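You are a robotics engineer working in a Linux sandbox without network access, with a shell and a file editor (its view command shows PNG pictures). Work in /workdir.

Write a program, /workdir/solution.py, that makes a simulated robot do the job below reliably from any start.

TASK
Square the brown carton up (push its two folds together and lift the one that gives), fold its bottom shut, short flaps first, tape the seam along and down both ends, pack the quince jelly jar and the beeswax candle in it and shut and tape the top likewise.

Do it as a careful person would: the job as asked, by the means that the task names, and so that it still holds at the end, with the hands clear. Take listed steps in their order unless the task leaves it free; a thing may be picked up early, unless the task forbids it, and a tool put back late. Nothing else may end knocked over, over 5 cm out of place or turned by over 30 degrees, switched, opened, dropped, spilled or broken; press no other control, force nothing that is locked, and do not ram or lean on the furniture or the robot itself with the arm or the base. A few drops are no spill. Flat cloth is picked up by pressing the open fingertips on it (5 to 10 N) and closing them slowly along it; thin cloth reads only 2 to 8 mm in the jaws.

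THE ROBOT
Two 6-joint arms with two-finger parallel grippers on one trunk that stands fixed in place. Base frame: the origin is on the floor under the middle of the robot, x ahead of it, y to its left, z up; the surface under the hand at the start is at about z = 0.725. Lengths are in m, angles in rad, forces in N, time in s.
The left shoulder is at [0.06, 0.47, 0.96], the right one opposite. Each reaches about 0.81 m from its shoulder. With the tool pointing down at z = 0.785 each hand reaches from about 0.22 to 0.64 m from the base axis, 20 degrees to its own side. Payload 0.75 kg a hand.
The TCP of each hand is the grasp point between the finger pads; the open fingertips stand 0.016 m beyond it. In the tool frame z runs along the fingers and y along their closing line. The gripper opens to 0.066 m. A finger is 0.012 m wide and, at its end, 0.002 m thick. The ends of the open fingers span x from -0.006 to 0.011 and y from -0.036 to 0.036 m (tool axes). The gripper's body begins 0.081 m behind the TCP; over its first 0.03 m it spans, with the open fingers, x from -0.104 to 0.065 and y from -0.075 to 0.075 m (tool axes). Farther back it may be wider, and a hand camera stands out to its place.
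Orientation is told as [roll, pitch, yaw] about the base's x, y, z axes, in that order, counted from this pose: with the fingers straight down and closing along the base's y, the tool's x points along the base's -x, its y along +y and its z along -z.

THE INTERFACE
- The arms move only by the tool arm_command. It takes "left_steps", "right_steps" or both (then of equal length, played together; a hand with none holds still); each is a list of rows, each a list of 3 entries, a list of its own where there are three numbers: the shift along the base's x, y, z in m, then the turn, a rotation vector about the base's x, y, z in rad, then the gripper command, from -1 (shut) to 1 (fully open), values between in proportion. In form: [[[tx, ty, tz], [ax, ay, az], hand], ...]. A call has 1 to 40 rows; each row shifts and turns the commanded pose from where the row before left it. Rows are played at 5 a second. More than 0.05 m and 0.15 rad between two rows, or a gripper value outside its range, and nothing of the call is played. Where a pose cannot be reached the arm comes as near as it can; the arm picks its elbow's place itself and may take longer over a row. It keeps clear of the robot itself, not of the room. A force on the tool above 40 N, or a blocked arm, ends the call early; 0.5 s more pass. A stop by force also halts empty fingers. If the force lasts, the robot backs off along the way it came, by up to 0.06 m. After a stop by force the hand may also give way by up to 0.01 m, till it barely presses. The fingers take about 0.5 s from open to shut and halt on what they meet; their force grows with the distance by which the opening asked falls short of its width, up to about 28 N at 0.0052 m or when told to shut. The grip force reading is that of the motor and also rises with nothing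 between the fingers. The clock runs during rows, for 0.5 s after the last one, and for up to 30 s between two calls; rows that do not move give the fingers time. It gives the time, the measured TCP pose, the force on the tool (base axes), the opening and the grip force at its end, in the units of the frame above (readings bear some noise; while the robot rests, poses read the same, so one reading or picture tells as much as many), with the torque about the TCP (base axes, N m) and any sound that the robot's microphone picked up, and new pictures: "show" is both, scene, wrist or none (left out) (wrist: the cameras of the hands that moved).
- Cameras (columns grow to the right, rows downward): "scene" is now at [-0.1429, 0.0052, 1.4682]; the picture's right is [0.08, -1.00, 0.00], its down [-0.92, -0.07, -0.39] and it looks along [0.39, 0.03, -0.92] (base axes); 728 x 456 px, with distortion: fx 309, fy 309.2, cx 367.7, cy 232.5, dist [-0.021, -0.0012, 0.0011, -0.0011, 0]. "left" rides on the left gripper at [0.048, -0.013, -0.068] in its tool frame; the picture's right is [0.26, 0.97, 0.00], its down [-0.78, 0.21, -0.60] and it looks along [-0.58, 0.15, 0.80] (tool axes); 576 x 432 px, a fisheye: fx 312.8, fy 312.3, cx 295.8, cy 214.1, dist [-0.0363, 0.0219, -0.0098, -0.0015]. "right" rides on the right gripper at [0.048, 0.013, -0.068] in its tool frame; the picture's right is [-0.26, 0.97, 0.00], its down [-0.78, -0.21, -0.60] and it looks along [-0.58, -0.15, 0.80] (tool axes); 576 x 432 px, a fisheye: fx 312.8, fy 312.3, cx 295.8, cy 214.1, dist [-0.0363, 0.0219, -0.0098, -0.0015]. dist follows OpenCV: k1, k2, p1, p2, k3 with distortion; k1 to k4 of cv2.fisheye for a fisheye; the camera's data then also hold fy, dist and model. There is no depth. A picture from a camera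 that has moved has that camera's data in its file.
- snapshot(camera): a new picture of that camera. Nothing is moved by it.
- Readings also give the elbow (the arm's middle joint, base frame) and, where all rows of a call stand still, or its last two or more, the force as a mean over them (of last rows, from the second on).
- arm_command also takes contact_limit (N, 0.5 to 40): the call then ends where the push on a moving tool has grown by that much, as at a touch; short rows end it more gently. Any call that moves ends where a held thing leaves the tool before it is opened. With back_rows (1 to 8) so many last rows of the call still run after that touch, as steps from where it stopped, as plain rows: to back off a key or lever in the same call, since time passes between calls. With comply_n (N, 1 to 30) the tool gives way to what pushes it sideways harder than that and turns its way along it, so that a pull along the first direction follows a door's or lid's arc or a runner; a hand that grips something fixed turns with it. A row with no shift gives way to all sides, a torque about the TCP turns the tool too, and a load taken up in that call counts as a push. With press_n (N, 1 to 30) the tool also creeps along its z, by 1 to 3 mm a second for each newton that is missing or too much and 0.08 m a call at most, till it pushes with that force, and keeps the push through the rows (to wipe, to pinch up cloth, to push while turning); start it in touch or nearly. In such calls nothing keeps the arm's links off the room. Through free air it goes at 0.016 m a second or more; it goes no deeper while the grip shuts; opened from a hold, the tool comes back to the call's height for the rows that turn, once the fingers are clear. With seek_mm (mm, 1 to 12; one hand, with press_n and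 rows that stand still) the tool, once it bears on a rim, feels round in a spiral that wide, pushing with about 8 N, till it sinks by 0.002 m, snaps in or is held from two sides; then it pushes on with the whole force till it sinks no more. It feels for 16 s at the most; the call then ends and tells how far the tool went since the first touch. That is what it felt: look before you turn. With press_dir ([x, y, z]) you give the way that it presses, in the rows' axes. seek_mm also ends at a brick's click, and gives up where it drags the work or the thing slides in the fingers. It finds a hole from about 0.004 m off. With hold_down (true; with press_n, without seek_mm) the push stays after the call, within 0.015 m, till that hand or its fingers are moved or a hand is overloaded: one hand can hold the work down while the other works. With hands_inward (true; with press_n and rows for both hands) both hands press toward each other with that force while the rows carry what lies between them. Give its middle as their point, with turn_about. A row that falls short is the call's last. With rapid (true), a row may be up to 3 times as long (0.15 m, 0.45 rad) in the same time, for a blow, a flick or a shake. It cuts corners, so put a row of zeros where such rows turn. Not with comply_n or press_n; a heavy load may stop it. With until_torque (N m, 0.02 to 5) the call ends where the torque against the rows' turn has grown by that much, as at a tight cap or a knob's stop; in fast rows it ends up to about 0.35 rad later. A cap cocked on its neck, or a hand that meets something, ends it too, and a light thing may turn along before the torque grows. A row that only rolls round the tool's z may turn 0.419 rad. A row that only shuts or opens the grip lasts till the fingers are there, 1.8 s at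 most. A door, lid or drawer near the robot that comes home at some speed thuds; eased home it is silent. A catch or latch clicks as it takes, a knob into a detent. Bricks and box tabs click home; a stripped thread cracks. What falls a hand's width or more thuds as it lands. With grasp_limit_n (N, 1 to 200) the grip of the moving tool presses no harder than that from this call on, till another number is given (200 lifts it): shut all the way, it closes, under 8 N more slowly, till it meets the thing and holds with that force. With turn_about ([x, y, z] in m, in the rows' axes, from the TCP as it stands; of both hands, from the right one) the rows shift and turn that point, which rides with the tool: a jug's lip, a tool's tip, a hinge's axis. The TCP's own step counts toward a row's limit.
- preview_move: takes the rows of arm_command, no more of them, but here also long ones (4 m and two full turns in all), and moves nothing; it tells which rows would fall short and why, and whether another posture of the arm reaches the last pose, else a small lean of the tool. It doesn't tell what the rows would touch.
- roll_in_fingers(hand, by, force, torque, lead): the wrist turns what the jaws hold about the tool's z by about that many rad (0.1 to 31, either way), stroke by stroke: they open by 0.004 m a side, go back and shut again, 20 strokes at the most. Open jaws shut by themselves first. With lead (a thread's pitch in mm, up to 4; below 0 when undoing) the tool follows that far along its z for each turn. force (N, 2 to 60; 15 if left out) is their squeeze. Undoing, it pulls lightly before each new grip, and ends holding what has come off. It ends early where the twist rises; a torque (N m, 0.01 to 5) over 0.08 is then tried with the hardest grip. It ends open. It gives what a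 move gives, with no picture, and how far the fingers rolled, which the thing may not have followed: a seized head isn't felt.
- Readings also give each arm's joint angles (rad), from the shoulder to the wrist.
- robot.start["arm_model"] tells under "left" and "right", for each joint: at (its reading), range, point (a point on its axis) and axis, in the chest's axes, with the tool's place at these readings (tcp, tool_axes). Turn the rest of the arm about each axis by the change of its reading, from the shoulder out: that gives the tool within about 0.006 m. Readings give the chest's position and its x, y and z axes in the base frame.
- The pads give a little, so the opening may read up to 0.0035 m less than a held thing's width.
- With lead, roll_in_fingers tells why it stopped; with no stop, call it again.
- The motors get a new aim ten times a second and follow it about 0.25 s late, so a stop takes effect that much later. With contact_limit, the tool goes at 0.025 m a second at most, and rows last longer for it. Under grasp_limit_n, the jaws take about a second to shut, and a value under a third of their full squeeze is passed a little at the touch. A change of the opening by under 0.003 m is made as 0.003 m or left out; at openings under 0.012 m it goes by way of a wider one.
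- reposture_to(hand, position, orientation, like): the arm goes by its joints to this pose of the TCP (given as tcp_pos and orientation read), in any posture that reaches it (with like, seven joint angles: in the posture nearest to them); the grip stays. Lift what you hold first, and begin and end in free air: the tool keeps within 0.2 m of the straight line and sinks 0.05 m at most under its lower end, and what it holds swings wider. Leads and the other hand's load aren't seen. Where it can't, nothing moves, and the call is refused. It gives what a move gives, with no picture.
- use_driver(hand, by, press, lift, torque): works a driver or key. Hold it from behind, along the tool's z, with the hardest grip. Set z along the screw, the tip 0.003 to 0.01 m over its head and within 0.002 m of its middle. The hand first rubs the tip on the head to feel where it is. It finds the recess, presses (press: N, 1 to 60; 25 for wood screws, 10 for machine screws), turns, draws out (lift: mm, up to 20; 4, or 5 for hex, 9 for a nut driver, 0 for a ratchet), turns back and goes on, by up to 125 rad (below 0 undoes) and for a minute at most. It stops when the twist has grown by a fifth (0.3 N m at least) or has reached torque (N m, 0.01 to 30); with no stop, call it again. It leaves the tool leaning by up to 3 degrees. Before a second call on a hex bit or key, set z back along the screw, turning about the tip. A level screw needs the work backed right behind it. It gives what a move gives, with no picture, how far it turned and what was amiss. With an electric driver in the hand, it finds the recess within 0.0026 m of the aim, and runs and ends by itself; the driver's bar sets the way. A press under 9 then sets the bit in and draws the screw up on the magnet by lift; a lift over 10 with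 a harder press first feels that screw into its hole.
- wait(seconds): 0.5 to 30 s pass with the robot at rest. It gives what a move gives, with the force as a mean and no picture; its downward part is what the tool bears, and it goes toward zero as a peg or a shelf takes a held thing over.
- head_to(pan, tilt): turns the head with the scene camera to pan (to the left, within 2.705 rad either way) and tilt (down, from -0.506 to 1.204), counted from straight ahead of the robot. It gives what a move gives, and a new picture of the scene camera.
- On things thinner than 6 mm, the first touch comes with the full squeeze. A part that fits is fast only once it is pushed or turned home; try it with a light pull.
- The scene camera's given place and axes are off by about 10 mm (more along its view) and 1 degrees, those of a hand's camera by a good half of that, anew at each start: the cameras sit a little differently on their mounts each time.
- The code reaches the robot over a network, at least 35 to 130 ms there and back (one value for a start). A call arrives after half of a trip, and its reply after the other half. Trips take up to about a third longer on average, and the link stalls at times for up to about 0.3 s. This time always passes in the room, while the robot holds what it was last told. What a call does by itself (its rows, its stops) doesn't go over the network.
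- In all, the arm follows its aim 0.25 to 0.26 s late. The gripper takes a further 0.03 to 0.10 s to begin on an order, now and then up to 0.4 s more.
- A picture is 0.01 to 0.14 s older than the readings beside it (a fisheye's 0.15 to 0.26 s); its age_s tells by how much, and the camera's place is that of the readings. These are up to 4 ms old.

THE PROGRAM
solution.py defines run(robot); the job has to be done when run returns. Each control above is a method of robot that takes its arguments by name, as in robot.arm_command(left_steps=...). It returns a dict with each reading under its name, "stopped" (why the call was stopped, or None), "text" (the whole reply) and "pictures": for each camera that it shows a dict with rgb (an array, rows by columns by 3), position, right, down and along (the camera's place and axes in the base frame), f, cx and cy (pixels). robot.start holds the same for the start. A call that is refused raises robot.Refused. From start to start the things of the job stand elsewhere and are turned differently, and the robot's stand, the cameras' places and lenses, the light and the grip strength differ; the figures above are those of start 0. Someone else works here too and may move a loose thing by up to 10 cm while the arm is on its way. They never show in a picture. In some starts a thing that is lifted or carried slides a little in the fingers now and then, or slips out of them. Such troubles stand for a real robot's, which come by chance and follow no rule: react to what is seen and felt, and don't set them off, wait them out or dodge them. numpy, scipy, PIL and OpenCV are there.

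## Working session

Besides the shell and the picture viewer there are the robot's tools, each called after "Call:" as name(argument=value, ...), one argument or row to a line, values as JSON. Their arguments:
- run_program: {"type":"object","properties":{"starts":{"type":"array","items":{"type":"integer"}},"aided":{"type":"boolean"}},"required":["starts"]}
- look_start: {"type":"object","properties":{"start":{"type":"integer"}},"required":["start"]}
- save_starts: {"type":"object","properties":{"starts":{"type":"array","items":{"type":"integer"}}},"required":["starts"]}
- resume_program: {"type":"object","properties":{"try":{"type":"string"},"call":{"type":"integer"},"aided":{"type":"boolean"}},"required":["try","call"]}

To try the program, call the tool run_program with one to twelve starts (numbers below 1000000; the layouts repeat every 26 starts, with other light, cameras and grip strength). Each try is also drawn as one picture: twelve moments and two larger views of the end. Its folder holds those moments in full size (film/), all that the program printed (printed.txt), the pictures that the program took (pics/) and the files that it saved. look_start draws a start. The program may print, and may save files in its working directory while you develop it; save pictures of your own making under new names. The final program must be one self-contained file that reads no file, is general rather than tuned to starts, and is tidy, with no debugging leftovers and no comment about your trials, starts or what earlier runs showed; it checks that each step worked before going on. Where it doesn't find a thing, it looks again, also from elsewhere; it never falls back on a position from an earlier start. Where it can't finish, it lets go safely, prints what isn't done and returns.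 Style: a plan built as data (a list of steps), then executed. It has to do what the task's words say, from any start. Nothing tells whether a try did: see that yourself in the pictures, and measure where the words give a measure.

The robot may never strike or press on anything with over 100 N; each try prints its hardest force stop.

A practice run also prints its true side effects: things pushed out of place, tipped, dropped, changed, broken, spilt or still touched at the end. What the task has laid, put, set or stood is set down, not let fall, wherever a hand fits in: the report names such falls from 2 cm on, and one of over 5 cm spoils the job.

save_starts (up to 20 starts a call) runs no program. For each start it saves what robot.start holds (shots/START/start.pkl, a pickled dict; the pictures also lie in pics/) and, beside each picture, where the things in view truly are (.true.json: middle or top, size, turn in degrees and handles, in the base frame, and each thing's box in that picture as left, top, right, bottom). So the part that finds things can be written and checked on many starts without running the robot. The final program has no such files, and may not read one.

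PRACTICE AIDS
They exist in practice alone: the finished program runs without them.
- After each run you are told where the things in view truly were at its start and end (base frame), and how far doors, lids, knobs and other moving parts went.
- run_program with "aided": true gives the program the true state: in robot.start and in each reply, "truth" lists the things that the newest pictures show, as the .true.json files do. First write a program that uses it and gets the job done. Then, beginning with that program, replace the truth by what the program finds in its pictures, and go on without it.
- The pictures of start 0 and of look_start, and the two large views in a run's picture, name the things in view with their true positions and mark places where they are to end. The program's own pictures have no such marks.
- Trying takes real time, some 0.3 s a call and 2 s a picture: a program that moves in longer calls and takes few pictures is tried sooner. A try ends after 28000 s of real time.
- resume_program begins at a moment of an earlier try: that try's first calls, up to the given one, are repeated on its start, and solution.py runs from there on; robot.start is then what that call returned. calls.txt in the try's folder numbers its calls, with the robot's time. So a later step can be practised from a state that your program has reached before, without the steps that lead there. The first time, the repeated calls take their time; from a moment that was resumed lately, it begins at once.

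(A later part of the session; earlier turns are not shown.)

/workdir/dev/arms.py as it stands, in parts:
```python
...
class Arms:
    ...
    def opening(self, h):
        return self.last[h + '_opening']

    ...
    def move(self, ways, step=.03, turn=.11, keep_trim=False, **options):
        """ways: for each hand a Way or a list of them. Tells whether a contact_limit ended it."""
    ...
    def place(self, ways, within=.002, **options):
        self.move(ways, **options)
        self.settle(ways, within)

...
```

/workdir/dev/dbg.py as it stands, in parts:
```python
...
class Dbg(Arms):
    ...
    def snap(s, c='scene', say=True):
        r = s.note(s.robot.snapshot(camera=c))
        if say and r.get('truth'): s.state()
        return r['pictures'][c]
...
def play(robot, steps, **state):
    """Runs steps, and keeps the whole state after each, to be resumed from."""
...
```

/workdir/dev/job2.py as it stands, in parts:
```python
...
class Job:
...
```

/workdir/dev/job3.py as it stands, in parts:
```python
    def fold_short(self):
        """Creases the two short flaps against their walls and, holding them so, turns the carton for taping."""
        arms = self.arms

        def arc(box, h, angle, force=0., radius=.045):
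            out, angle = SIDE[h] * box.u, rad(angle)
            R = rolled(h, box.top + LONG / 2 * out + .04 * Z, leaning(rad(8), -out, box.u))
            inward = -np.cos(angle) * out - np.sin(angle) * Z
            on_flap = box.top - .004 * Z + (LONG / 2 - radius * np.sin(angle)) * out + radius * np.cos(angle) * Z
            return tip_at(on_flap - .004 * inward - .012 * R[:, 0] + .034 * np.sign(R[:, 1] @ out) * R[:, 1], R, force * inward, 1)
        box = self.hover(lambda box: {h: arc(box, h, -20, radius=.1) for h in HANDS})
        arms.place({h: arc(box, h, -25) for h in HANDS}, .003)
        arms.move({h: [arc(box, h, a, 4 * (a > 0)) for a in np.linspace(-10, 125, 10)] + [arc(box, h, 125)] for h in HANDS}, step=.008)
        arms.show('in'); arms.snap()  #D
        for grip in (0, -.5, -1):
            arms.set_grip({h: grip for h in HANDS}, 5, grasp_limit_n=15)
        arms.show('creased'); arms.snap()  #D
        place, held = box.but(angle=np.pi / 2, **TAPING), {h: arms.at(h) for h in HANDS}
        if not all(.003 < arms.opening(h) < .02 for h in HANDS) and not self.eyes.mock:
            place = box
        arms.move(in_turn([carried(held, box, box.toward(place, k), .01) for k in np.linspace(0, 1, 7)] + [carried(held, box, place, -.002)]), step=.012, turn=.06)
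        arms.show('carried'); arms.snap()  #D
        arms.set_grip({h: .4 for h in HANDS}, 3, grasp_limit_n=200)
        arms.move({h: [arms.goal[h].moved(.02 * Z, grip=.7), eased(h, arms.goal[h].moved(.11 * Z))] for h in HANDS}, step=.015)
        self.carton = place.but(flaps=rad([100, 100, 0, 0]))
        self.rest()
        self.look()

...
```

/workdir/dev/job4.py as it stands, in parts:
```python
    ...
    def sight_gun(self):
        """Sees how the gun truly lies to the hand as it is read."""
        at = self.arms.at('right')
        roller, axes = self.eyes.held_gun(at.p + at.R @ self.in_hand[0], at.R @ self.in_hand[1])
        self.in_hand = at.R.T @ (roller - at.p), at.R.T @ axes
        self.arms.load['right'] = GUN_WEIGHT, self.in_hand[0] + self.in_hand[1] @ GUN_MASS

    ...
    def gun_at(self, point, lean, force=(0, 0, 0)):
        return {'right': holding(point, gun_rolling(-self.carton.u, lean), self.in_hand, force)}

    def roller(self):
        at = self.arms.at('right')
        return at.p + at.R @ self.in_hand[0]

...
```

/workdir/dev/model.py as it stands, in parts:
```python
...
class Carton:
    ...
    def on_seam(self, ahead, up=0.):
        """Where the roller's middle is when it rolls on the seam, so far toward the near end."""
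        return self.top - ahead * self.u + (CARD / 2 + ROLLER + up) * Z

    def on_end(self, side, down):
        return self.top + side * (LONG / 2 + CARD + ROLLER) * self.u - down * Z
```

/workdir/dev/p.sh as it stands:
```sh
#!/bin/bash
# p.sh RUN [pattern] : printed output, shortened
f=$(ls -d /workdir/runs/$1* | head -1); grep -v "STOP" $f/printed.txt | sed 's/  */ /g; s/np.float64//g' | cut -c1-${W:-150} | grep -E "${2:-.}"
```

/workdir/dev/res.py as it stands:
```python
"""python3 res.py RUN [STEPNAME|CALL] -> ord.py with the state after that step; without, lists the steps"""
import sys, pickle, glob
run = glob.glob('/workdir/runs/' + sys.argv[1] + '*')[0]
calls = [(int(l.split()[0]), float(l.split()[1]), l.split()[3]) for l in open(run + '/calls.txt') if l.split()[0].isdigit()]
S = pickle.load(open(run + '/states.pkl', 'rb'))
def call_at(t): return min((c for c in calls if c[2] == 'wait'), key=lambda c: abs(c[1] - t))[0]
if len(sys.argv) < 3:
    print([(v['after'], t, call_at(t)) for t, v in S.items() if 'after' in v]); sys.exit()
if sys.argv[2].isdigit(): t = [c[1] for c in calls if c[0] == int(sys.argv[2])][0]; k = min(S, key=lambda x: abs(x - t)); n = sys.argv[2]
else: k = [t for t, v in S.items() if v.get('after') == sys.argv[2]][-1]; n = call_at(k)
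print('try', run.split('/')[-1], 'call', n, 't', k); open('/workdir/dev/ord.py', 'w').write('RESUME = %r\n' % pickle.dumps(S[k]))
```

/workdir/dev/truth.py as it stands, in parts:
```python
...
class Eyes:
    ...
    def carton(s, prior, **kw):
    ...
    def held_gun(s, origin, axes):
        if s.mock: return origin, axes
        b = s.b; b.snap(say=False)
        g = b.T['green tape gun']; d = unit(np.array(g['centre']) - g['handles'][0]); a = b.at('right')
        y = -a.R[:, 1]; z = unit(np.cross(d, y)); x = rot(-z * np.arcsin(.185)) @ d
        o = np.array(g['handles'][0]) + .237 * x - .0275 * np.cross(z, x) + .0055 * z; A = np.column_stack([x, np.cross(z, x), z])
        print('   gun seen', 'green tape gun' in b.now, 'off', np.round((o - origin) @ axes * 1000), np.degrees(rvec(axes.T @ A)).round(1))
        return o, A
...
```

Call:
resume_program(
  try="064_start0",
  call=253,
  aided=true,
)

```text
start 0: the program ran to its end; ended at 553 s after 120 calls; force stops 0; side effects: none; picture: runs/069_start0/film.png
truly, at the start (base frame, m): brown carton middle [0.354, 0.005, 0.727], turned -75.0 degrees; quince jelly jar middle [0.427, 0.326, 0.763], turned -84.0 degrees; brown carton inside top [0.311, -0.007, 0.793], turned -75.0 degrees; beeswax candle middle [0.337, 0.317, 0.76], turned 6.0 degrees; brown carton left bottom flap middle [0.268, 0.018, 0.733], turned to 0.0 degrees (shut 90.0, open 0.0); brown carton front bottom flap middle [0.273, -0.017, 0.727], turned to 0.0 degrees (shut 90.0, open 0.0); brown carton left wall middle [0.345, 0.039, 0.733], turned to 2.0 degrees (shut 90.0, open 0.0); brown carton back bottom flap middle [0.306, -0.142, 0.735], turned to 0.0 degrees (shut 90.0, open 0.0); brown carton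 left top flap middle [0.423, 0.059, 0.733], turned to 0.0 degrees (shut 90.0, open 0.0); brown carton back wall middle [0.387, -0.121, 0.735], turned to 178.0 degrees (shut 90.0, open 0.0); brown carton front top flap middle [0.435, 0.026, 0.727], turned to 0.0 degrees (shut 90.0, open 0.0); gift tray middle [0.382, 0.321, 0.732], turned -84.0 degrees; brown carton back top flap middle [0.468, -0.1, 0.735], turned to 0.0 degrees (shut 90.0, open 0.0); green tape gun middle [0.383, -0.346, 0.754], turned 7.0 degrees
truly, at the end (base frame, m): brown carton middle [0.393, 0.007, 0.777], turned -92.0 degrees; quince jelly jar middle [0.357, 0.009, 0.762], turned -83.0 degrees; brown carton inside top [0.327, 0.01, 0.733], turned -92.0 degrees; beeswax candle middle [0.303, 0.014, 0.759], turned 6.0 degrees; green tape gun middle [0.378, -0.349, 0.754], turned 6.0 degrees; gift tray middle [0.382, 0.322, 0.732], turned -85.0 degrees; brown carton left top flap middle [0.331, 0.109, 0.858], turned to -0.1 degrees (shut 90.0, open 0.0); brown carton right top flap middle [0.323, -0.094, 0.858], turned to 0.6 degrees (shut 90.0, open 0.0); brown carton left wall middle [0.331, 0.109, 0.778], turned to 87.2 degrees (shut 90.0, open 0.0); brown carton right wall middle [0.322, -0.095, 0.778], turned to 87.2 degrees (shut 90.0, open 0.0); brown carton left bottom flap middle [0.331, 0.076, 0.738], turned to 101.6 degrees (shut 90.0, open 0.0); brown carton front top flap middle [0.393, 0.007, 0.861], turned to 0.6 degrees (shut 90.0, open 0.0); brown carton right bottom flap middle [0.322, -0.062, 0.737], turned to 100.8 degrees (shut 90.0, open 0.0); brown carton back top flap middle [0.261, 0.007, 0.862], turned to 1.3 degrees (shut 90.0, open 0.0)
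truly, parts that move: brown carton left bottom flap turns from 90 (shut) to 0 (open) degrees: 0 at the start, 0 to 105.2 on the way, 101.6 at the end; brown carton front bottom flap turns from 90 (shut) to 0 (open) degrees: 0 at the start, 0 to 90.8 on the way, 90.7 at the end; brown carton left wall turns from 90 (shut) to 0 (open) degrees: 2 at the start, 2 to 87.2 on the way, 87.2 at the end; brown carton back bottom flap turns from 90 (shut) to 0 (open) degrees: 0 at the start, 0 to 89.9 on the way, 89.8 at the end; brown carton left top flap turns from 90 (shut) to 0 (open) degrees: 0 at the start, -0.9 to 2 on the way, -0.1 at the end; brown carton back wall turns from 90 (shut) to 0 (open) degrees: 178 at the start, 92.8 to 178 on the way, 92.8 at the end; brown carton front top flap turns from 90 (shut) to 0 (open) degrees: 0 at the start, -1.5 to 1.3 on the way, 0.6 at the end; brown carton back top flap turns from 90 (shut) to 0 (open) degrees: 0 at the start, 0 to 1.3 on the way, 1.3 at the end
le 92.8 [-0.  1.  1.  1.]
above l t 496.7 p [0.354 0.005 0.984] e [-1. -0.  0.] [-0.  0.  0.] F [2.2, -3.9, -2.1] op 0.0485
   TRUE wall 87 b[102 101 91 90] t[-0 1 1 1] ton [0.393, 0.007, 0.777] y-92.0 t90
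   TRUE wall 87 b[102 101 91 90] t[-0 1 1 1] ton [0.393, 0.007, 0.777] y-92.0 t90
   STOP stopped in row 11 (left hand): the force on the tool changed by as much as was asked; the commanded pose now l
down l t 504.0 p [0.355 0.007 0.794] e [0. 0. 0.] [0. 0. 0.] F [-0.5, 0.5, 0.9] op 0.0485
   TRUE wall 87 b[102 101 91 90] t[-0 1 1 1] ton [0.393, 0.007, 0.777] y-92.0 t90
   TRUE wall 87 b[102 101 91 90] t[-0 1 1 1] ton [0.393, 0.007, 0.777] y-92.0 t90
   TRUE wall 87 b[102 101 91 90] t[-0 1 1 1] ton [0.393, 0.007, 0.777] y-92.0 t90
{'name': 'quince jelly jar', 'centre': [0.357, 0.009, 0.762], 'size': [0.05, 0.05, 0.066], 'yaw': -83.0, 'tilt': 1, 'foot_top_z': [0.729, 0.796]}
==== STEP pack beeswax candle -1 t 509.0
over l t 518.0 p [0.336 0.316 0.822] e [-1. -1. -2.] [0. 1. 0.] F [0.8, -1.1, -0.7] op 0.0659
   TRUE wall 87 b[102 101 91 ?] t[-0 1 1 1] ton [0.393, 0.007, 0.777] y-92.0 t90
   TRUE wall 87 b[102 101 91 90] t[-0 1 1 1] ton [0.393, 0.007, 0.777] y-92.0 t90
grip l t 523.0 p [0.335 0.318 0.788] e [-2.  1. -1.] [ 0.  0. -0.] F [1.1, -0.3, 1.1] op 0.0448
   TRUE wall 87 b[102 ? 91 90] t[-0 1 1 1] ton [0.393, 0.007, 0.777] y-92.0 t90
   carton upright [0.327 0.006 0.777] yaw -92.3 angle 92.8 [-0.  1.  1.  1.]
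above l t 530.5 p [0.299 0.008 0.98 ] e [1. 0. 1.] [-0. -0. -0.] F [3.7, -5.1, 0.6] op 0.0448
   TRUE wall 87 b[102 101 91 90] t[-0 1 1 1] ton [0.393, 0.007, 0.777] y-92.0 t90
   TRUE wall 87 b[102 101 91 90] t[-0 1 1 1] ton [0.393, 0.007, 0.777] y-92.0 t90
   STOP stopped in row 11 (left hand): the force on the tool changed by as much as was asked; the commanded pose now l
down l t 538.0 p [0.298 0.01  0.789] e [0. 0. 0.] [0. 0. 0.] F [-1.4, 2.6, -0.4] op 0.0448
   TRUE wall 87 b[102 101 91 90] t[-0 1 1 1] ton [0.393, 0.007, 0.777] y-92.0 t90
   TRUE wall 87 b[102 101 91 90] t[-0 1 1 1] ton [0.393, 0.007, 0.777] y-92.0 t90
   TRUE wall 87 b[102 101 91 90] t[-0 1 1 1] ton [0.393, 0.007, 0.777] y-92.0 t90
{'name': 'beeswax candle', 'centre': [0.303, 0.014, 0.759], 'size': [0.046, 0.046, 0.061], 'yaw': 6.0, 'tilt': 0, 'foot_top_z': [0.728, 0.79]}
==== STEP rest t 542.9
==== STEP look t 551.5
   TRUE wall 87 b[102 101 ? ?] t[-0 1 1 1] ton [0.393, 0.007, 0.777] y-92.0 t90
   carton upright [0.327 0.006 0.777] yaw -92.3 angle 92.8 [-0.  1.  1.  1.]
```

View /workdir/runs/069_start0/film.png

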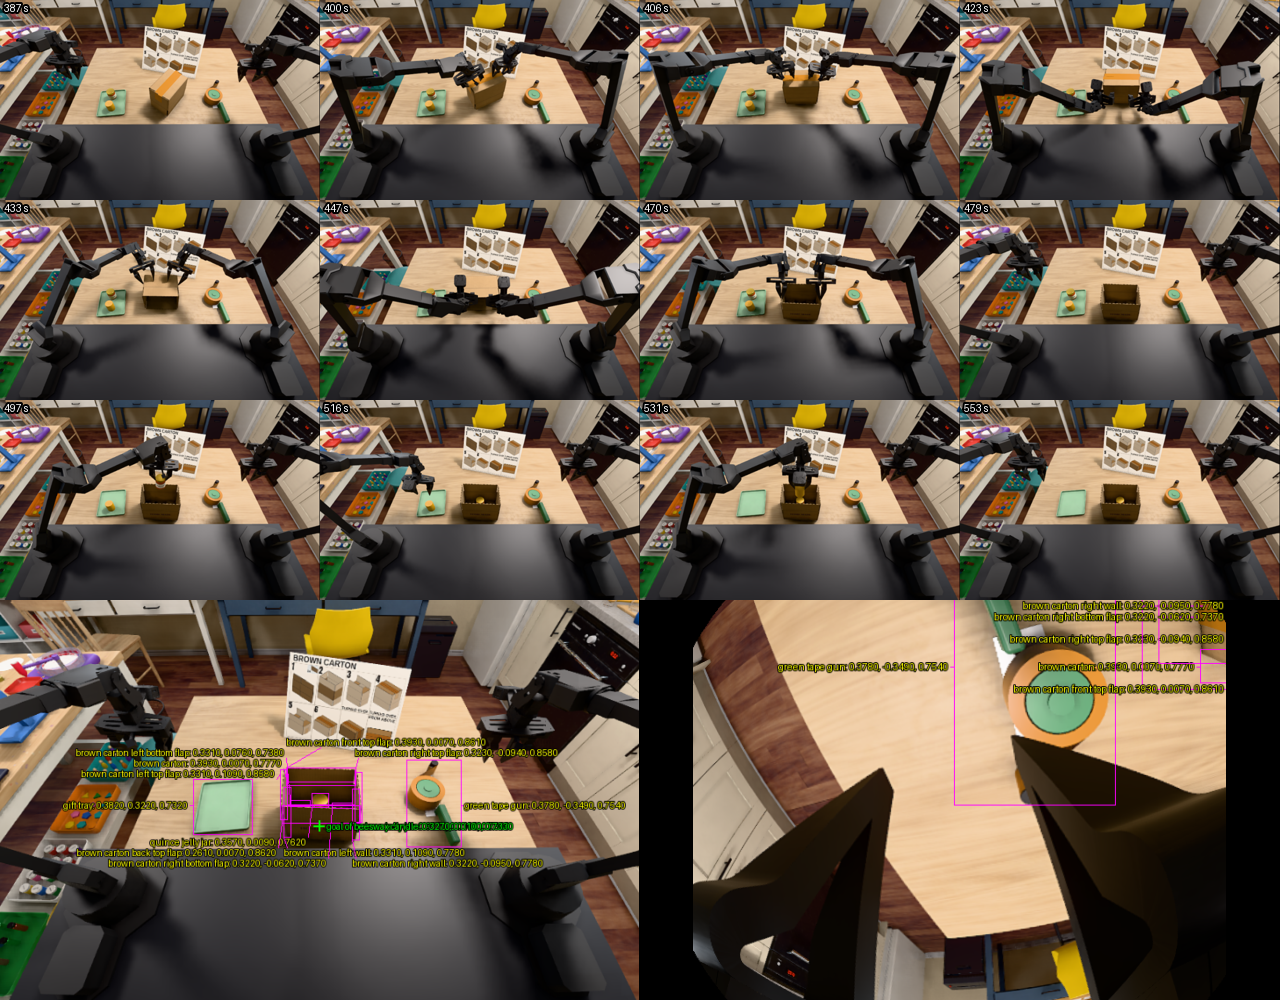

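```bash
cd /workdir/dev; ./p.sh 069 | head -70; python3 res.py 069; ls ../runs/069_start0/pics/*.png | wc -l
```

```text
==== STEP straighten t 388.5
 TRUE wall 87 b[105 103 91 90] t[0 0 1 0] ton [0.365, -0.094, 0.841] y-36.0 t90
 carton inverted [ 0.406 -0.042 0.841] yaw -35.6 angle 87.2 [105. 103. 91. 90.]
clamped l t 397.5 p [ 0.339 -0.003 0.918] e [-0. -0. 1.] [ 2. 1. -0.] F [-6.8, 3.9, -1.9] op 0.0659
clamped r t 397.5 p [ 0.469 -0.095 0.912] e [ 4. -3. -5.] [-1. 0. -1.] F [7.5, -4.6, -2.2] op 0.0659
 TRUE wall 87 b[105 103 91 90] t[0 0 1 0] ton [0.368, -0.095, 0.851] y-35.0 t90
half l t 400.4 p [0.383 0.043 0.924] e [ 1. -1. 2.] [ 1. 1. -0.] F [-1.3, 3.0, -1.0] op 0.0659
half r t 400.4 p [ 0.457 -0.096 0.916] e [ 4. -3. -6.] [-1. 0. -1.] F [7.9, -5.9, -0.8] op 0.0659
 TRUE wall 87 b[105 103 91 90] t[0 0 1 0] ton [0.365, -0.05, 0.857] y-62.0 t90
carried l t 403.5 p [0.434 0.078 0.927] e [1. 1. 5.] [ 2. 1. -0.] F [-2.3, 10.8, -0.2] op 0.0659
carried r t 403.5 p [ 0.435 -0.08 0.917] e [ 2. -2. -5.] [-2. 1. -1.] F [3.7, -6.2, -1.0] op 0.0659
 TRUE wall 87 b[105 103 91 90] t[0 0 1 0] ton [0.374, 0.003, 0.858] y-89.0 t89
down l t 405.9 p [0.436 0.079 0.911] e [3. 2. 9.] [ 1. 1. -0.] F [-1.0, 0.8, -1.3] op 0.0659
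down r t 405.9 p [ 0.435 -0.08 0.902] e [ 2. -3. -1.] [-2. -0. -0.] F [-0.1, 0.0, -0.9] op 0.0659
 TRUE wall 87 b[104 103 91 90] t[0 0 1 0] ton [0.374, 0.004, 0.843] y-90.0 t90
 TRUE wall 87 b[104 103 91 90] t[0 0 ? ?] ton [0.373, 0.005, 0.841] y-90.0 t90
 carton inverted [0.439 0.002 0.841] yaw -90.0 angle 87.2 [104. 103. 91. 90.]
==== STEP lay_down t 413.0
 TRUE wall 87 b[104 103 91 90] t[0 0 1 ?] ton [0.373, 0.005, 0.841] y-90.0 t90
 carton inverted [0.439 0.002 0.841] yaw -90.0 angle 87.2 [104. 103. 91. 90.]
clamped l t 422.8 p [0.371 0.086 0.849] e [ 9. 7. -2.] [1. 1. 1.] F [1.6, 8.1, -2.2] op 0.0659
clamped r t 422.8 p [ 0.366 -0.082 0.848] e [ 4. -6. -3.] [-1. 0. -1.] F [0.5, -8.4, -3.3] op 0.0659
 TRUE wall 87 b[104 103 91 90] t[0 0 -1 1] ton [0.379, 0.003, 0.849] y-91.0 t90
half l t 426.8 p [0.392 0.082 0.924] e [ 3. 4. -1.] [1. 1. 0.] F [-2.1, 11.8, -1.3] op 0.0659
half r t 426.8 p [ 0.387 -0.077 0.922] e [-1. -0. -2.] [-2. -0. 0.] F [-3.4, -13.0, -0.8] op 0.0659
 TRUE wall 87 b[? 103 91 ?] t[0 0 -1 1] ton [0.401, 0.005, 0.914] y-88.0 t141
carried l t 431.2 p [0.449 0.079 0.883] e [ 2. 2. -3.] [2. 0. 0.] F [-4.4, 12.5, 0.9] op 0.0659
carried r t 431.2 p [ 0.444 -0.076 0.885] e [-3. 1. -1.] [-2. -0. 1.] F [-4.0, -11.0, 1.0] op 0.0659
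 TRUE wall 87 b[? 102 91 ?] t[0 0 -1 1] ton [0.447, 0.003, 0.868] y-91.0 t175
down l t 433.4 p [0.453 0.082 0.872] e [6. 4. 6.] [1. 0. 1.] F [-3.0, 2.4, -1.7] op 0.0659
down r t 433.4 p [ 0.448 -0.075 0.871] e [0. 2. 5.] [-1. -0. 0.] F [-0.4, 0.4, 2.4] op 0.0659
 TRUE wall 87 b[? 102 91 ?] t[0 0 -1 1] ton [0.45, 0.005, 0.861] y-91.0 t180
 TRUE wall 87 b[? 102 ? ?] t[0 0 -1 ?] ton [0.442, 0.005, 0.86] y-89.0 t180
 carton lying [0.442 0.002 0.794] yaw -88.9 angle 92.8 [-0. 0. 0. -1.]
==== STEP stand upright t 441.1
 TRUE wall 87 b[? 102 91 ?] t[0 0 -1 1] ton [0.442, 0.005, 0.86] y-89.0 t180
 carton lying [0.442 0.002 0.794] yaw -88.9 angle 92.8 [-0. 0. 1. -1.]
pinch l t 454.6 p [0.347 0.106 0.777] e [ 4. 5. -1.] [-1. -0. 2.] F [-0.1, 3.3, 2.3] op 0.003
pinch r t 454.6 p [ 0.35 -0.104 0.778] e [ 3. -1. 1.] [-0. -0. -0.] F [-3.2, -4.5, 8.8] op 0.003
 TRUE wall 87 b[? 102 91 ?] t[2 3 1 1] ton [0.451, 0.006, 0.861] y-90.0 t179
turned l t 464.9 p [0.316 0.102 0.968] e [-0. 0. -4.] [0. 1. 0.] F [2.6, -2.1, -2.4] op 0.0026
turned r t 464.9 p [ 0.312 -0.101 0.969] e [-4. 1. -3.] [0. 1. 0.] F [-3.3, 1.1, -1.1] op 0.0026
 TRUE wall 87 b[? 101 91 ?] t[-1 2 1 1] ton [0.395, 0.007, 0.86] y-91.0 t89
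down l t 470.0 p [0.315 0.103 0.887] e [0. 0. 0.] [0. 0. 0.] F [-1.7, 1.0, -1.6] op 0.0026
down r t 470.0 p [ 0.309 -0.099 0.89 ] e [0. 0. 0.] [0. 0. 0.] F [-2.0, -0.4, -1.0] op 0.0022
 TRUE wall 87 b[102 101 91 ?] t[-0 1 1 1] ton [0.394, 0.008, 0.78] y-92.0 t90
 TRUE wall 87 b[102 101 ? ?] t[-0 1 1 1] ton [0.393, 0.007, 0.777] y-92.0 t90
 carton upright [0.327 0.006 0.777] yaw -92.3 angle 92.8 [-0. 1. 1. 1.]
==== STEP pack quince jelly jar 1 t 479.0
over l t 483.5 p [0.427 0.325 0.829] e [ 0. -1. -0.] [-0. -0. -0.] F [-1.2, -0.2, 0.1] op 0.0659
 TRUE wall 87 b[102 101 91 ?] t[-0 1 1 1] ton [0.393, 0.007, 0.777] y-92.0 t90
 TRUE wall 87 b[102 101 91 ?] t[-0 1 1 1] ton [0.393, 0.007, 0.777] y-92.0 t90
grip l t 488.3 p [0.427 0.325 0.794] e [ 1. -1. -0.] [-0. -0. -0.] F [0.5, -0.8, 6.0] op 0.0485
 TRUE wall 87 b[102 101 91 ?] t[-0 1 1 1] ton [0.393, 0.007, 0.777] y-92.0 t90
 carton upright [0.327 0.006 0.777] yaw -92.3 angle 92.8 [-0. 1. 1. 1.]
above l t 496.7 p [0.354 0.005 0.984] e [-1. -0. 0.] [-0. 0. 0.] F [2.2, -3.9, -2.1] op 0.0485
 TRUE wall 87 b[102 101 91 90] t[-0 1 1 1] ton [0.393, 0.007, 0.777] y-92.0 t90
 TRUE wall 87 b[102 101 91 90] t[-0 1 1 1] ton [0.393, 0.007, 0.777] y-92.0 t90
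down l t 504.0 p [0.355 0.007 0.794] e [0. 0. 0.] [0. 0. 0.] F [-0.5, 0.5, 0.9] op 0.0485
 TRUE wall 87 b[102 101 91 90] t[-0 1 1 1] ton [0.393, 0.007, 0.777] y-92.0 t90
 TRUE wall 87 b[102 101 91 90] t[-0 1 1 1] ton [0.393, 0.007, 0.777] y-92.0 t90
 TRUE wall 87 b[102 101 91 90] t[-0 1 1 1] ton [0.393, 0.007, 0.777] y-92.0 t90
{'name': 'quince jelly jar', 'centre': [0.357, 0.009, 0.762], 'size': [0.05, 0.05, 0.066], 'yaw': -83.0, 'tilt': 1, 'foot_top_z': [0.729, 0.796]}
==== STEP pack beeswax candle -1 t 509.0
over l t 518.0 p [0.336 0.316 0.822] e [-1. -1. -2.] [0. 1. 0.] F [0.8, -1.1, -0.7] op 0.0659
 TRUE wall 87 b[102 101 91 ?] t[-0 1 1 1] ton [0.393, 0.007, 0.777] y-92.0 t90
 TRUE wall 87 b[102 101 91 90] t[-0 1 1 1] ton [0.393, 0.007, 0.777] y-92.0 t90
grip l t 523.0 p [0.335 0.318 0.788] e [-2. 1. -1.] [ 0. 0. -0.] F [1.1, -0.3, 1.1] op 0.0448
 TRUE wall 87 b[102 ? 91 90] t[-0 1 1 1] ton [0.393, 0.007, 0.777] y-92.0 t90
 carton upright [0.327 0.006 0.777] yaw -92.3 angle 92.8 [-0. 1. 1. 1.]
[('straighten', 413.0, 270), ('lay_down', 441.1, 287), ('pack', 542.9, 368), ('look', 552.7, 373)]
38
```

```bash
cd /workdir/dev; python3 res.py 069 look; cat > r1.py <<'E'
def run(robot):
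    play(robot, ['fold_short', 'fold_long', 'hold_shut', 'take_gun', 'tape_far_end', 'tape_seam', 'tape_near_end', 'return_gun', 'rest', 'look'])
E
./mk.sh ord.py model.py truth.py job1.py job2.py job3.py job4.py job5.py r1.py; NEAR=.02 python3 mock.py ../runs/069_start0 -1 2>&1 | grep -E '##|!!!|STEP|Error|Trouble|line'
```

```text
try 069_start0 call 373 t 552.7
==== STEP fold_short t 552.7
==== STEP fold_long t 579.6
   ## near fold_long:716 {'right-q5': 0.014}
   ## near fold_long:716 {'right-q5': 0.015}
   ## near fold_long:717 {'right-q5': 0.011}
   ## near fold_long:719 {'right-q5': 0.011}
   ## near fold_long:721 {'right-q5': 0.011}
   ## near fold_long:725 {'right-q5': 0.012}
==== STEP hold_shut t 604.7
   ## near hold_shut:738 {'left-board': -0.011}
==== STEP take_gun t 622.4
   ## near take_gun:771 {'right-board': 0.017}
   ## near set_grip:224 {'right-board': 0.017}
==== STEP tape_far_end t 646.9
   ## near roll:818 {'gun-box': -0.003}
   ## near roll:826 {'gun-box': 0.007}
==== STEP tape_seam t 662.8
   ## near tape_seam:856 {'left-board': -0.013, 'left-box': -0.022}
   ## near roll:818 {'gun-box': 0.007}
   ## near roll:826 {'gun-box': 0.013}
   ## near roll:826 {'gun-box': 0.018}
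==== STEP tape_near_end t 706.0
   ## near tape_near_end:871 {'left-box': 0.012}
   ## near tape_near_end:877 {'gun-board': 0.02}
   ## near tape_near_end:881 {'left-box': 0.011, 'gun-board': 0.02}
   ## near rest:509 {'gun-board': 0.02}
   ## near rest:510 {'gun-board': 0.02}
==== STEP return_gun t 735.1
   ## near return_gun:789 {'gun-table': -0.0}
   ## near set_grip:224 {'gun-table': 0.001}
   ## near return_gun:792 {'right-board': 0.01, 'gun-table': -0.135}
   ## near set_grip:224 {'right-board': 0.01, 'right-table': 0.017, 'gun-table': -0.135}
==== STEP rest t 763.4
==== STEP look t 764.8
```

```bash
cd /workdir/dev; sed -i "s/^TAPING = .*/TAPING = {'inverted': dict(x=.41, y=-.05, yaw=rad(-33)), 'upright': dict(x=.425, y=-.055, yaw=rad(-33))}/" job1.py; sed -i 's/\*\*TAPING)/**TAPING[box.stance])/' job3.py
./mk.sh ord.py model.py truth.py job1.py job2.py job3.py job4.py job5.py r1.py; NEAR=.02 python3 mock.py ../runs/069_start0 -1 2>&1 | grep -E '##|!!!|STEP|Error|Trouble|line'
```

```text
==== STEP fold_short t 552.7
   ## near fold_short:695 {'right-limit': 0.015}
   ## near set_grip:224 {'right-limit': 0.015}
==== STEP fold_long t 579.6
   ## near fold_long:716 {'right-q5': 0.017}
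   ## near fold_long:716 {'right-q5': 0.018}
   ## near fold_long:717 {'right-q5': 0.014}
   ## near fold_long:719 {'right-q5': 0.014}
   ## near fold_long:721 {'right-q5': 0.014}
   ## near fold_long:725 {'right-q5': 0.014}
==== STEP hold_shut t 604.9
   ## near hold_shut:738 {'left-board': -0.002}
==== STEP take_gun t 622.6
   ## near take_gun:771 {'right-board': 0.017}
   ## near set_grip:224 {'right-board': 0.017}
==== STEP tape_far_end t 647.1
   ## near roll:818 {'gun-box': -0.003}
   ## near roll:826 {'gun-box': 0.007}
==== STEP tape_seam t 663.7
   ## near tape_seam:856 {'left-board': -0.006, 'left-box': -0.021}
   ## near roll:818 {'gun-box': 0.007}
   ## near roll:826 {'gun-box': 0.012}
   ## near roll:826 {'gun-box': 0.017}
==== STEP tape_near_end t 707.1
   ## near tape_near_end:871 {'left-box': 0.009}
   ## near tape_near_end:881 {'left-box': 0.009}
==== STEP return_gun t 736.4
   ## near return_gun:789 {'gun-table': -0.0}
   ## near set_grip:224 {'gun-table': 0.001}
   ## near return_gun:792 {'right-board': 0.01, 'gun-table': -0.135}
   ## near set_grip:224 {'right-board': 0.01, 'right-table': 0.017, 'gun-table': -0.135}
==== STEP rest t 764.5
==== STEP look t 765.9
```

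Call:
resume_program(
  try="069_start0",
  call=373,
  aided=true,
)

```text
start 0: the program ran to its end; ended at 814 s after 155 calls; force stops 0; side effects: none; picture: runs/070_start0/film.png
truly, at the start (base frame, m): brown carton middle [0.354, 0.005, 0.727], turned -75.0 degrees; quince jelly jar middle [0.427, 0.326, 0.763], turned -84.0 degrees; brown carton inside top [0.311, -0.007, 0.793], turned -75.0 degrees; beeswax candle middle [0.337, 0.317, 0.76], turned 6.0 degrees; brown carton left bottom flap middle [0.268, 0.018, 0.733], turned to 0.0 degrees (shut 90.0, open 0.0); brown carton front bottom flap middle [0.273, -0.017, 0.727], turned to 0.0 degrees (shut 90.0, open 0.0); brown carton left wall middle [0.345, 0.039, 0.733], turned to 2.0 degrees (shut 90.0, open 0.0); brown carton back bottom flap middle [0.306, -0.142, 0.735], turned to 0.0 degrees (shut 90.0, open 0.0); brown carton left top flap middle [0.423, 0.059, 0.733], turned to 0.0 degrees (shut 90.0, open 0.0); brown carton back wall middle [0.387, -0.121, 0.735], turned to 178.0 degrees (shut 90.0, open 0.0); brown carton front top flap middle [0.435, 0.026, 0.727], turned to 0.0 degrees (shut 90.0, open 0.0); gift tray middle [0.382, 0.321, 0.732], turned -84.0 degrees; brown carton back top flap middle [0.468, -0.1, 0.735], turned to 0.0 degrees (shut 90.0, open 0.0); green tape gun middle [0.383, -0.346, 0.754], turned 7.0 degrees
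truly, at the end (base frame, m): quince jelly jar middle [0.441, -0.021, 0.762], turned -27.0 degrees; brown carton inside top [0.424, -0.045, 0.733], turned -36.0 degrees; beeswax candle middle [0.408, -0.063, 0.759], turned 63.0 degrees; green tape gun middle [0.379, -0.349, 0.754], turned 2.0 degrees; gift tray middle [0.382, 0.322, 0.732], turned -85.0 degrees; brown carton back wall middle [0.39, -0.103, 0.777], turned to 92.7 degrees (shut 90.0, open 0.0); brown carton back top flap middle [0.409, -0.076, 0.828], turned to 90.8 degrees (shut 90.0, open 0.0); brown carton right top flap middle [0.482, -0.089, 0.816], turned to 104.1 degrees (shut 90.0, open 0.0); brown carton right wall middle [0.509, -0.107, 0.777], turned to 87.3 degrees (shut 90.0, open 0.0); brown carton front top flap middle [0.444, -0.018, 0.828], turned to 90.7 degrees (shut 90.0, open 0.0); brown carton left top flap middle [0.371, -0.005, 0.816], turned to 103.5 degrees (shut 90.0, open 0.0)
truly, parts that move: brown carton left bottom flap turns from 90 (shut) to 0 (open) degrees: 0 at the start, 0 to 105.2 on the way, 100.8 at the end; brown carton front bottom flap turns from 90 (shut) to 0 (open) degrees: 0 at the start, 0 to 90.8 on the way, 90.3 at the end; brown carton left wall turns from 90 (shut) to 0 (open) degrees: 2 at the start, 2 to 87.3 on the way, 87.3 at the end; brown carton back bottom flap turns from 90 (shut) to 0 (open) degrees: 0 at the start, 0 to 89.9 on the way, 89.8 at the end; brown carton left top flap turns from 90 (shut) to 0 (open) degrees: 0 at the start, -0.9 to 172 on the way, 103.5 at the end; brown carton back wall turns from 90 (shut) to 0 (open) degrees: 178 at the start, 92.7 to 178 on the way, 92.7 at the end; brown carton front top flap turns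 from 90 (shut) to 0 (open) degrees: 0 at the start, -1.5 to 90.8 on the way, 90.7 at the end; brown carton back top flap turns from 90 (shut) to 0 (open) degrees: 0 at the start, 0 to 90.9 on the way, 90.8 at the end
['rip'] 6
press  -99   1    5 F -2 7 op 0.0218 ['rip'] 6
   )) heard: rip
roll  -76   4    4 F -2 2 op 0.0218 ['rip'] 7
   )) heard: rip
roll  -55   4    4 F -3 2 op 0.0218 ['rip'] 8
lifted  -54   2   17 F 1 -6 op 0.0218 ['rip'] 8
   gun seen True off [ -7. -19.  -3.] [ 0.   0.6 -5.5]
   )) heard: rip
press  -58   4   12 F -0 3 op 0.0218 ['rip'] 9
   )) heard: rip
roll  -26   5   12 F -2 2 op 0.0218 ['rip'] 10
   )) heard: rip
roll   12   7   12 F -2 1 op 0.0218 ['rip'] 11
   )) heard: rip, rip
roll   50   4   12 F -1 -1 op 0.0218 ['rip'] 13
lifted   53   2   28 F 1 -6 op 0.0218 ['rip'] 13
   gun seen True off [-7. -4. -3.] [-0.   1.1 -0.7]
   )) heard: rip
press   49   2   11 F 1 2 op 0.0218 ['rip'] 14
   )) heard: rip
roll   69   3    9 F -3 0 op 0.0215 ['rip'] 15
   )) heard: rip
roll   92   3    9 F -2 2 op 0.0215 ['rip'] 16
lifted   95   2   21 F 0 -6 op 0.0215 ['rip'] 16
==== STEP tape_near_end t 734.6
held l t 741.7 p [ 0.47  -0.01   0.854] e [ 3.  1. 12.] [0. 1. 1.] F [-5.0, 7.6, 18.3] op 0.0333
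   gun seen True off [2. 7. 1.] [-0.   0.1  2.2]
   )) heard: rip
press   97   1   -8 F 8 -5 op 0.0226 ['rip'] 17
press   97   0   -8 F 8 -5 op 0.0226 ['rip'] 17
press   95   0   -9 F 9 -4 op 0.0229 ['rip'] 17
lifted  112   1   -3 F -3 -3 op 0.0226 ['rip'] 17
   gun seen True off [ -4. -24.   7.] [ 0.1 -1.9 -6.7]
   )) heard: rip
press  113  -1   -9 F 9 -4 op 0.0226 ['rip'] 18
   )) heard: rip
roll  111  -1  -40 F 6 -2 op 0.0226 ['rip'] 19
lifted  129   0  -41 F -3 -4 op 0.0226 ['rip'] 19
cut  135   1  -47 F 3 -5 op 0.0226 ['rip'] 19
cut  165   1  -41 F 2 -4 op 0.0226 ['rip'] 19
   )) heard: snap
cut  173  -1   35 F 0 -6 op 0.0222 ['snap'] 19
   TRUE wall 87 b[? 101 90 ?] t[104 104 91 91] ton [0.464, 0.008, 0.777] y-36.0 t90
   carton upright [ 0.427 -0.047  0.777] yaw -36.1 angle 92.7 [104. 104.  91.  91.]
==== STEP return_gun t 779.5
   gun seen True off [ 9.  5. 16.] [ 0.5 -4.5  0.2]
nose down r t 790.7 p [ 0.377 -0.359  0.893] e [-2.  1.  4.] [0. 1. 0.] F [2.4, 1.1, -0.5] op 0.0218
   TRUE wall 87 b[? 101 90 ?] t[104 104 91 91] ton [0.464, 0.008, 0.777] y-36.0 t90
down r t 796.1 p [ 0.316 -0.375  0.753] e [-4. -3.  6.] [ 0.  1. -1.] F [0.1, -1.2, 0.1] op 0.0222
   TRUE wall 87 b[? 101 90 ?] t[104 104 91 91] ton [0.464, 0.008, 0.777] y-36.0 t90
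==== STEP rest t 810.4
==== STEP look t 813.0
   TRUE wall 87 b[? 101 ? ?] t[104 104 91 91] ton [0.464, 0.008, 0.777] y-36.0 t90
   carton upright [ 0.427 -0.047  0.777] yaw -36.1 angle 92.7 [104. 104.  91.  91.]
```

View /workdir/runs/070_start0/film.png

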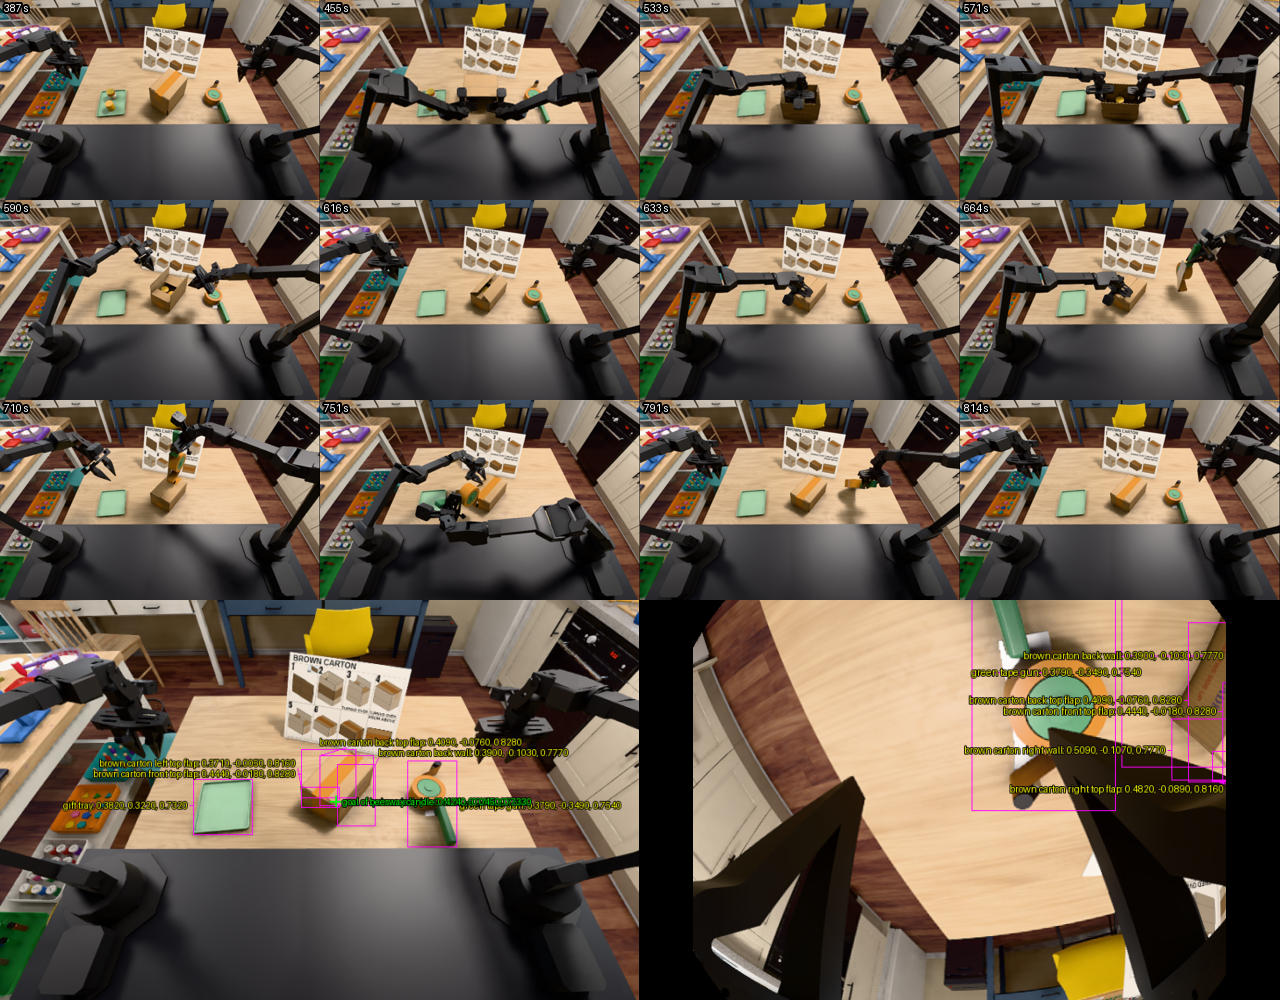

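```bash
cd /workdir/dev; ./p.sh 070 | grep -v TRUE | head -90; python3 res.py 070
```

```text
==== STEP fold_short t 552.7
 carton upright [0.327 0.006 0.777] yaw -92.3 angle 92.8 [-0. 1. 1. 1.]
in l t 562.8 p [0.345 0.104 0.814] e [3. 1. 1.] [1. 0. 0.] F [1.7, 0.1, 2.2] op 0.0659
in r t 562.8 p [ 0.336 -0.094 0.81 ] e [ 1. -4. -3.] [-0. 0. 0.] F [0.4, 0.1, 2.8] op 0.0659
creased l t 571.0 p [0.346 0.107 0.813] e [4. 4. 0.] [1. 0. 1.] F [0.2, 2.7, 2.7] op 0.0067
creased r t 571.0 p [ 0.335 -0.096 0.808] e [-0. -5. -4.] [-1. 0. 1.] F [-1.3, -3.3, 7.2] op 0.007
carried l t 575.8 p [0.349 0.017 0.812] e [1. 4. 2.] [2. 0. 1.] F [-2.0, 4.0, 6.0] op 0.0063
carried r t 575.8 p [ 0.519 -0.099 0.808] e [1. 1. 2.] [1. 1. 1.] F [-7.7, -5.4, 14.2] op 0.007
 carton upright [ 0.429 -0.049 0.777] yaw -35.3 angle 92.8 [104. 104. 1. 1.]
==== STEP fold_long t 586.6
 carton upright [ 0.429 -0.049 0.777] yaw -35.3 angle 92.8 [104. 104. 1. 1.]
one l t 597.1 p [0.477 0.019 0.848] e [ 6. 0. -7.] [1. 1. 1.] F [2.9, 0.3, 0.2] op 0.0
one r t 597.1 p [ 0.416 -0.072 0.843] e [ 1. -2. -1.] [-0. 0. -0.] F [-5.4, -6.6, 13.4] op 0.0
two l t 604.9 p [ 0.454 -0.019 0.847] e [12. 7. 3.] [-0. 0. 2.] F [-3.6, 8.5, 19.7] op 0.0
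two r t 604.9 p [ 0.417 -0.072 0.842] e [ 1. -1. -2.] [ 0. 0. -1.] F [-5.6, -8.2, 17.2] op 0.0
 carton upright [ 0.428 -0.047 0.777] yaw -36.1 angle 92.8 [104. 104. 53. 52.]
==== STEP hold_shut t 617.3
 carton upright [ 0.428 -0.047 0.777] yaw -36.1 angle 92.8 [104. 104. 53. 52.]
hold l t 633.4 p [ 0.37 -0.005 0.847] e [-3. 3. 0.] [ 1. 1. -0.] F [2.2, -2.6, 8.3] op 0.0366
 carton upright [ 0.428 -0.047 0.777] yaw -36.1 angle 92.8 [104. 108. 91. 90.]
==== STEP take_gun t 634.5
grip r t 653.4 p [ 0.32 -0.373 0.747] e [-1. -0. -0.] [ 0. 0. -0.] F [0.8, -0.1, 0.6] op 0.0218
 gun seen True off [10. 2. 13.] [ 0. -0.6 -0.9]
==== STEP tape_far_end t 664.6
 gun seen True off [-2. 2. -4.] [-0. 1.2 0.8]
press -101 -2 -55 F -6 -4 op 0.0222 [] 0
 )) heard: rip
press -97 -1 -54 F -7 -5 op 0.0226 ['rip'] 1
press -94 -1 -54 F -8 -4 op 0.0229 ['rip'] 1
 )) heard: snap, rip
roll -93 -1 -32 F -6 -7 op 0.0229 ['rip'] 2
 )) heard: rip, rip
roll -93 -2 -9 F -5 -7 op 0.0229 ['rip'] 4
lifted -115 0 -0 F 2 -5 op 0.0218 ['rip'] 4
==== STEP tape_seam t 685.3
 gun seen True off [ 4. 14. -22.] [0.2 6.2 4.3]
 )) heard: rip
press -99 3 8 F 0 2 op 0.0218 ['rip'] 5
 )) heard: rip
press -98 2 5 F -2 5 op 0.0218 ['rip'] 6
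press -99 1 5 F -2 7 op 0.0218 ['rip'] 6
 )) heard: rip
roll -76 4 4 F -2 2 op 0.0218 ['rip'] 7
 )) heard: rip
roll -55 4 4 F -3 2 op 0.0218 ['rip'] 8
lifted -54 2 17 F 1 -6 op 0.0218 ['rip'] 8
 gun seen True off [ -7. -19. -3.] [ 0. 0.6 -5.5]
 )) heard: rip
press -58 4 12 F -0 3 op 0.0218 ['rip'] 9
 )) heard: rip
roll -26 5 12 F -2 2 op 0.0218 ['rip'] 10
 )) heard: rip
roll 12 7 12 F -2 1 op 0.0218 ['rip'] 11
 )) heard: rip, rip
roll 50 4 12 F -1 -1 op 0.0218 ['rip'] 13
lifted 53 2 28 F 1 -6 op 0.0218 ['rip'] 13
 gun seen True off [-7. -4. -3.] [-0. 1.1 -0.7]
 )) heard: rip
press 49 2 11 F 1 2 op 0.0218 ['rip'] 14
 )) heard: rip
roll 69 3 9 F -3 0 op 0.0215 ['rip'] 15
 )) heard: rip
roll 92 3 9 F -2 2 op 0.0215 ['rip'] 16
lifted 95 2 21 F 0 -6 op 0.0215 ['rip'] 16
==== STEP tape_near_end t 734.6
held l t 741.7 p [ 0.47 -0.01 0.854] e [ 3. 1. 12.] [0. 1. 1.] F [-5.0, 7.6, 18.3] op 0.0333
 gun seen True off [2. 7. 1.] [-0. 0.1 2.2]
 )) heard: rip
press 97 1 -8 F 8 -5 op 0.0226 ['rip'] 17
press 97 0 -8 F 8 -5 op 0.0226 ['rip'] 17
press 95 0 -9 F 9 -4 op 0.0229 ['rip'] 17
lifted 112 1 -3 F -3 -3 op 0.0226 ['rip'] 17
 gun seen True off [ -4. -24. 7.] [ 0.1 -1.9 -6.7]
 )) heard: rip
press 113 -1 -9 F 9 -4 op 0.0226 ['rip'] 18
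 )) heard: rip
roll 111 -1 -40 F 6 -2 op 0.0226 ['rip'] 19
lifted 129 0 -41 F -3 -4 op 0.0226 ['rip'] 19
cut 135 1 -47 F 3 -5 op 0.0226 ['rip'] 19
cut 165 1 -41 F 2 -4 op 0.0226 ['rip'] 19
 )) heard: snap
cut 173 -1 35 F 0 -6 op 0.0222 ['snap'] 19
 carton upright [ 0.427 -0.047 0.777] yaw -36.1 angle 92.7 [104. 104. 91. 91.]
==== STEP return_gun t 779.5
 gun seen True off [ 9. 5. 16.] [ 0.5 -4.5 0.2]
nose down r t 790.7 p [ 0.377 -0.359 0.893] e [-2. 1. 4.] [0. 1. 0.] F [2.4, 1.1, -0.5] op 0.0218
down r t 796.1 p [ 0.316 -0.375 0.753] e [-4. -3. 6.] [ 0. 1. -1.] F [0.1, -1.2, 0.1] op 0.0222
==== STEP rest t 810.4
==== STEP look t 813.0
 carton upright [ 0.427 -0.047 0.777] yaw -36.1 angle 92.7 [104. 104. 91. 91.]
[('fold_short', 586.6, 392), ('fold_long', 617.3, 408), ('take_gun', 664.6, 433), ('tape_far_end', 685.3, 449), ('tape_seam', 734.6, 480), ('tape_near_end', 779.5, 509), ('return_gun', 810.4, 523), ('look', 814.1, 528)]
```

```bash
cd /workdir/dev; python3 res.py 070 take_gun; cat > t13.py <<'E'
def told(self, tag):
    arms, ahead = self.arms, -self.carton.u; v = self.roller() - self.carton.top; F = arms.force('right'); ac = np.cross(Z, ahead)
    at = arms.at('right'); import io, contextlib
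    with contextlib.redirect_stdout(io.StringIO()):
        o, A = self.eyes.held_gun(at.p + at.R @ self.in_hand[0], at.R @ self.in_hand[1])
    w = o - self.carton.top
    print(tag, 'read %4.0f %3.0f %4.0f' % (v @ ahead * 1e3, v @ ac * 1e3, v[2] * 1e3), 'true %4.0f %3.0f %4.0f' % (w @ ahead * 1e3, w @ ac * 1e3, w[2] * 1e3), 'lean %.1f side %.1f' % (np.degrees(np.arcsin(-A[:, 0] @ ahead)), np.degrees(np.arcsin(-A[:, 0] @ ac))),
          'F %.0f %.0f %.0f' % (F @ ahead, F @ ac, F[2]), 'op', arms.opening('right'), arms.sounds)
Job.told = told
def run(robot):
    j = play(robot, [])
    arms, box = j.arms, j.carton
    arms.sounds.clear()
    arms.move(j.gun_at(box.on_seam(-.15) - .1 * box.d, -10), step=.02)
    start, along, into, lean, length, force = box.on_end(1, .052), Z, -box.u, -10, .048, 6.5
    off = start - .014 * into
    arms.place(j.gun_at(np.r_[off[:2], max(off[2], box.on_seam(0, .008)[2])], lean), .004, step=.015, turn=.07)
    j.sight_gun()
    arms.place(j.gun_at(off, lean), step=.012, turn=.07)
    j.told('off')
    for _ in range(3):
        arms.move(j.gun_at(start, lean, force * into), step=.004)
        j.told('press')
        gap, pressed = np.clip((j.roller() - start) @ into, -.01, .01), start
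        if abs(gap) < .003: break
        start = start + .8 * gap * into
    for part in np.linspace(0, length, 9)[1:]:
        arms.move(j.gun_at(pressed + part * along, lean, force * into), step=.0045)
        j.told('roll')
    for up in (0, .014):
        arms.move(j.gun_at(pressed + length * along - up * into, lean), step=.006)
        j.told('lift')
    arms.move(j.gun_at(box.on_seam(-.128, .014), -10), step=.01)
    j.told('up')
    arms.snap('right')
E
./mk.sh ord.py model.py truth.py job1.py job2.py job3.py job4.py job5.py t13.py
```

```text
try 070_start0 call 433 t 664.6
```

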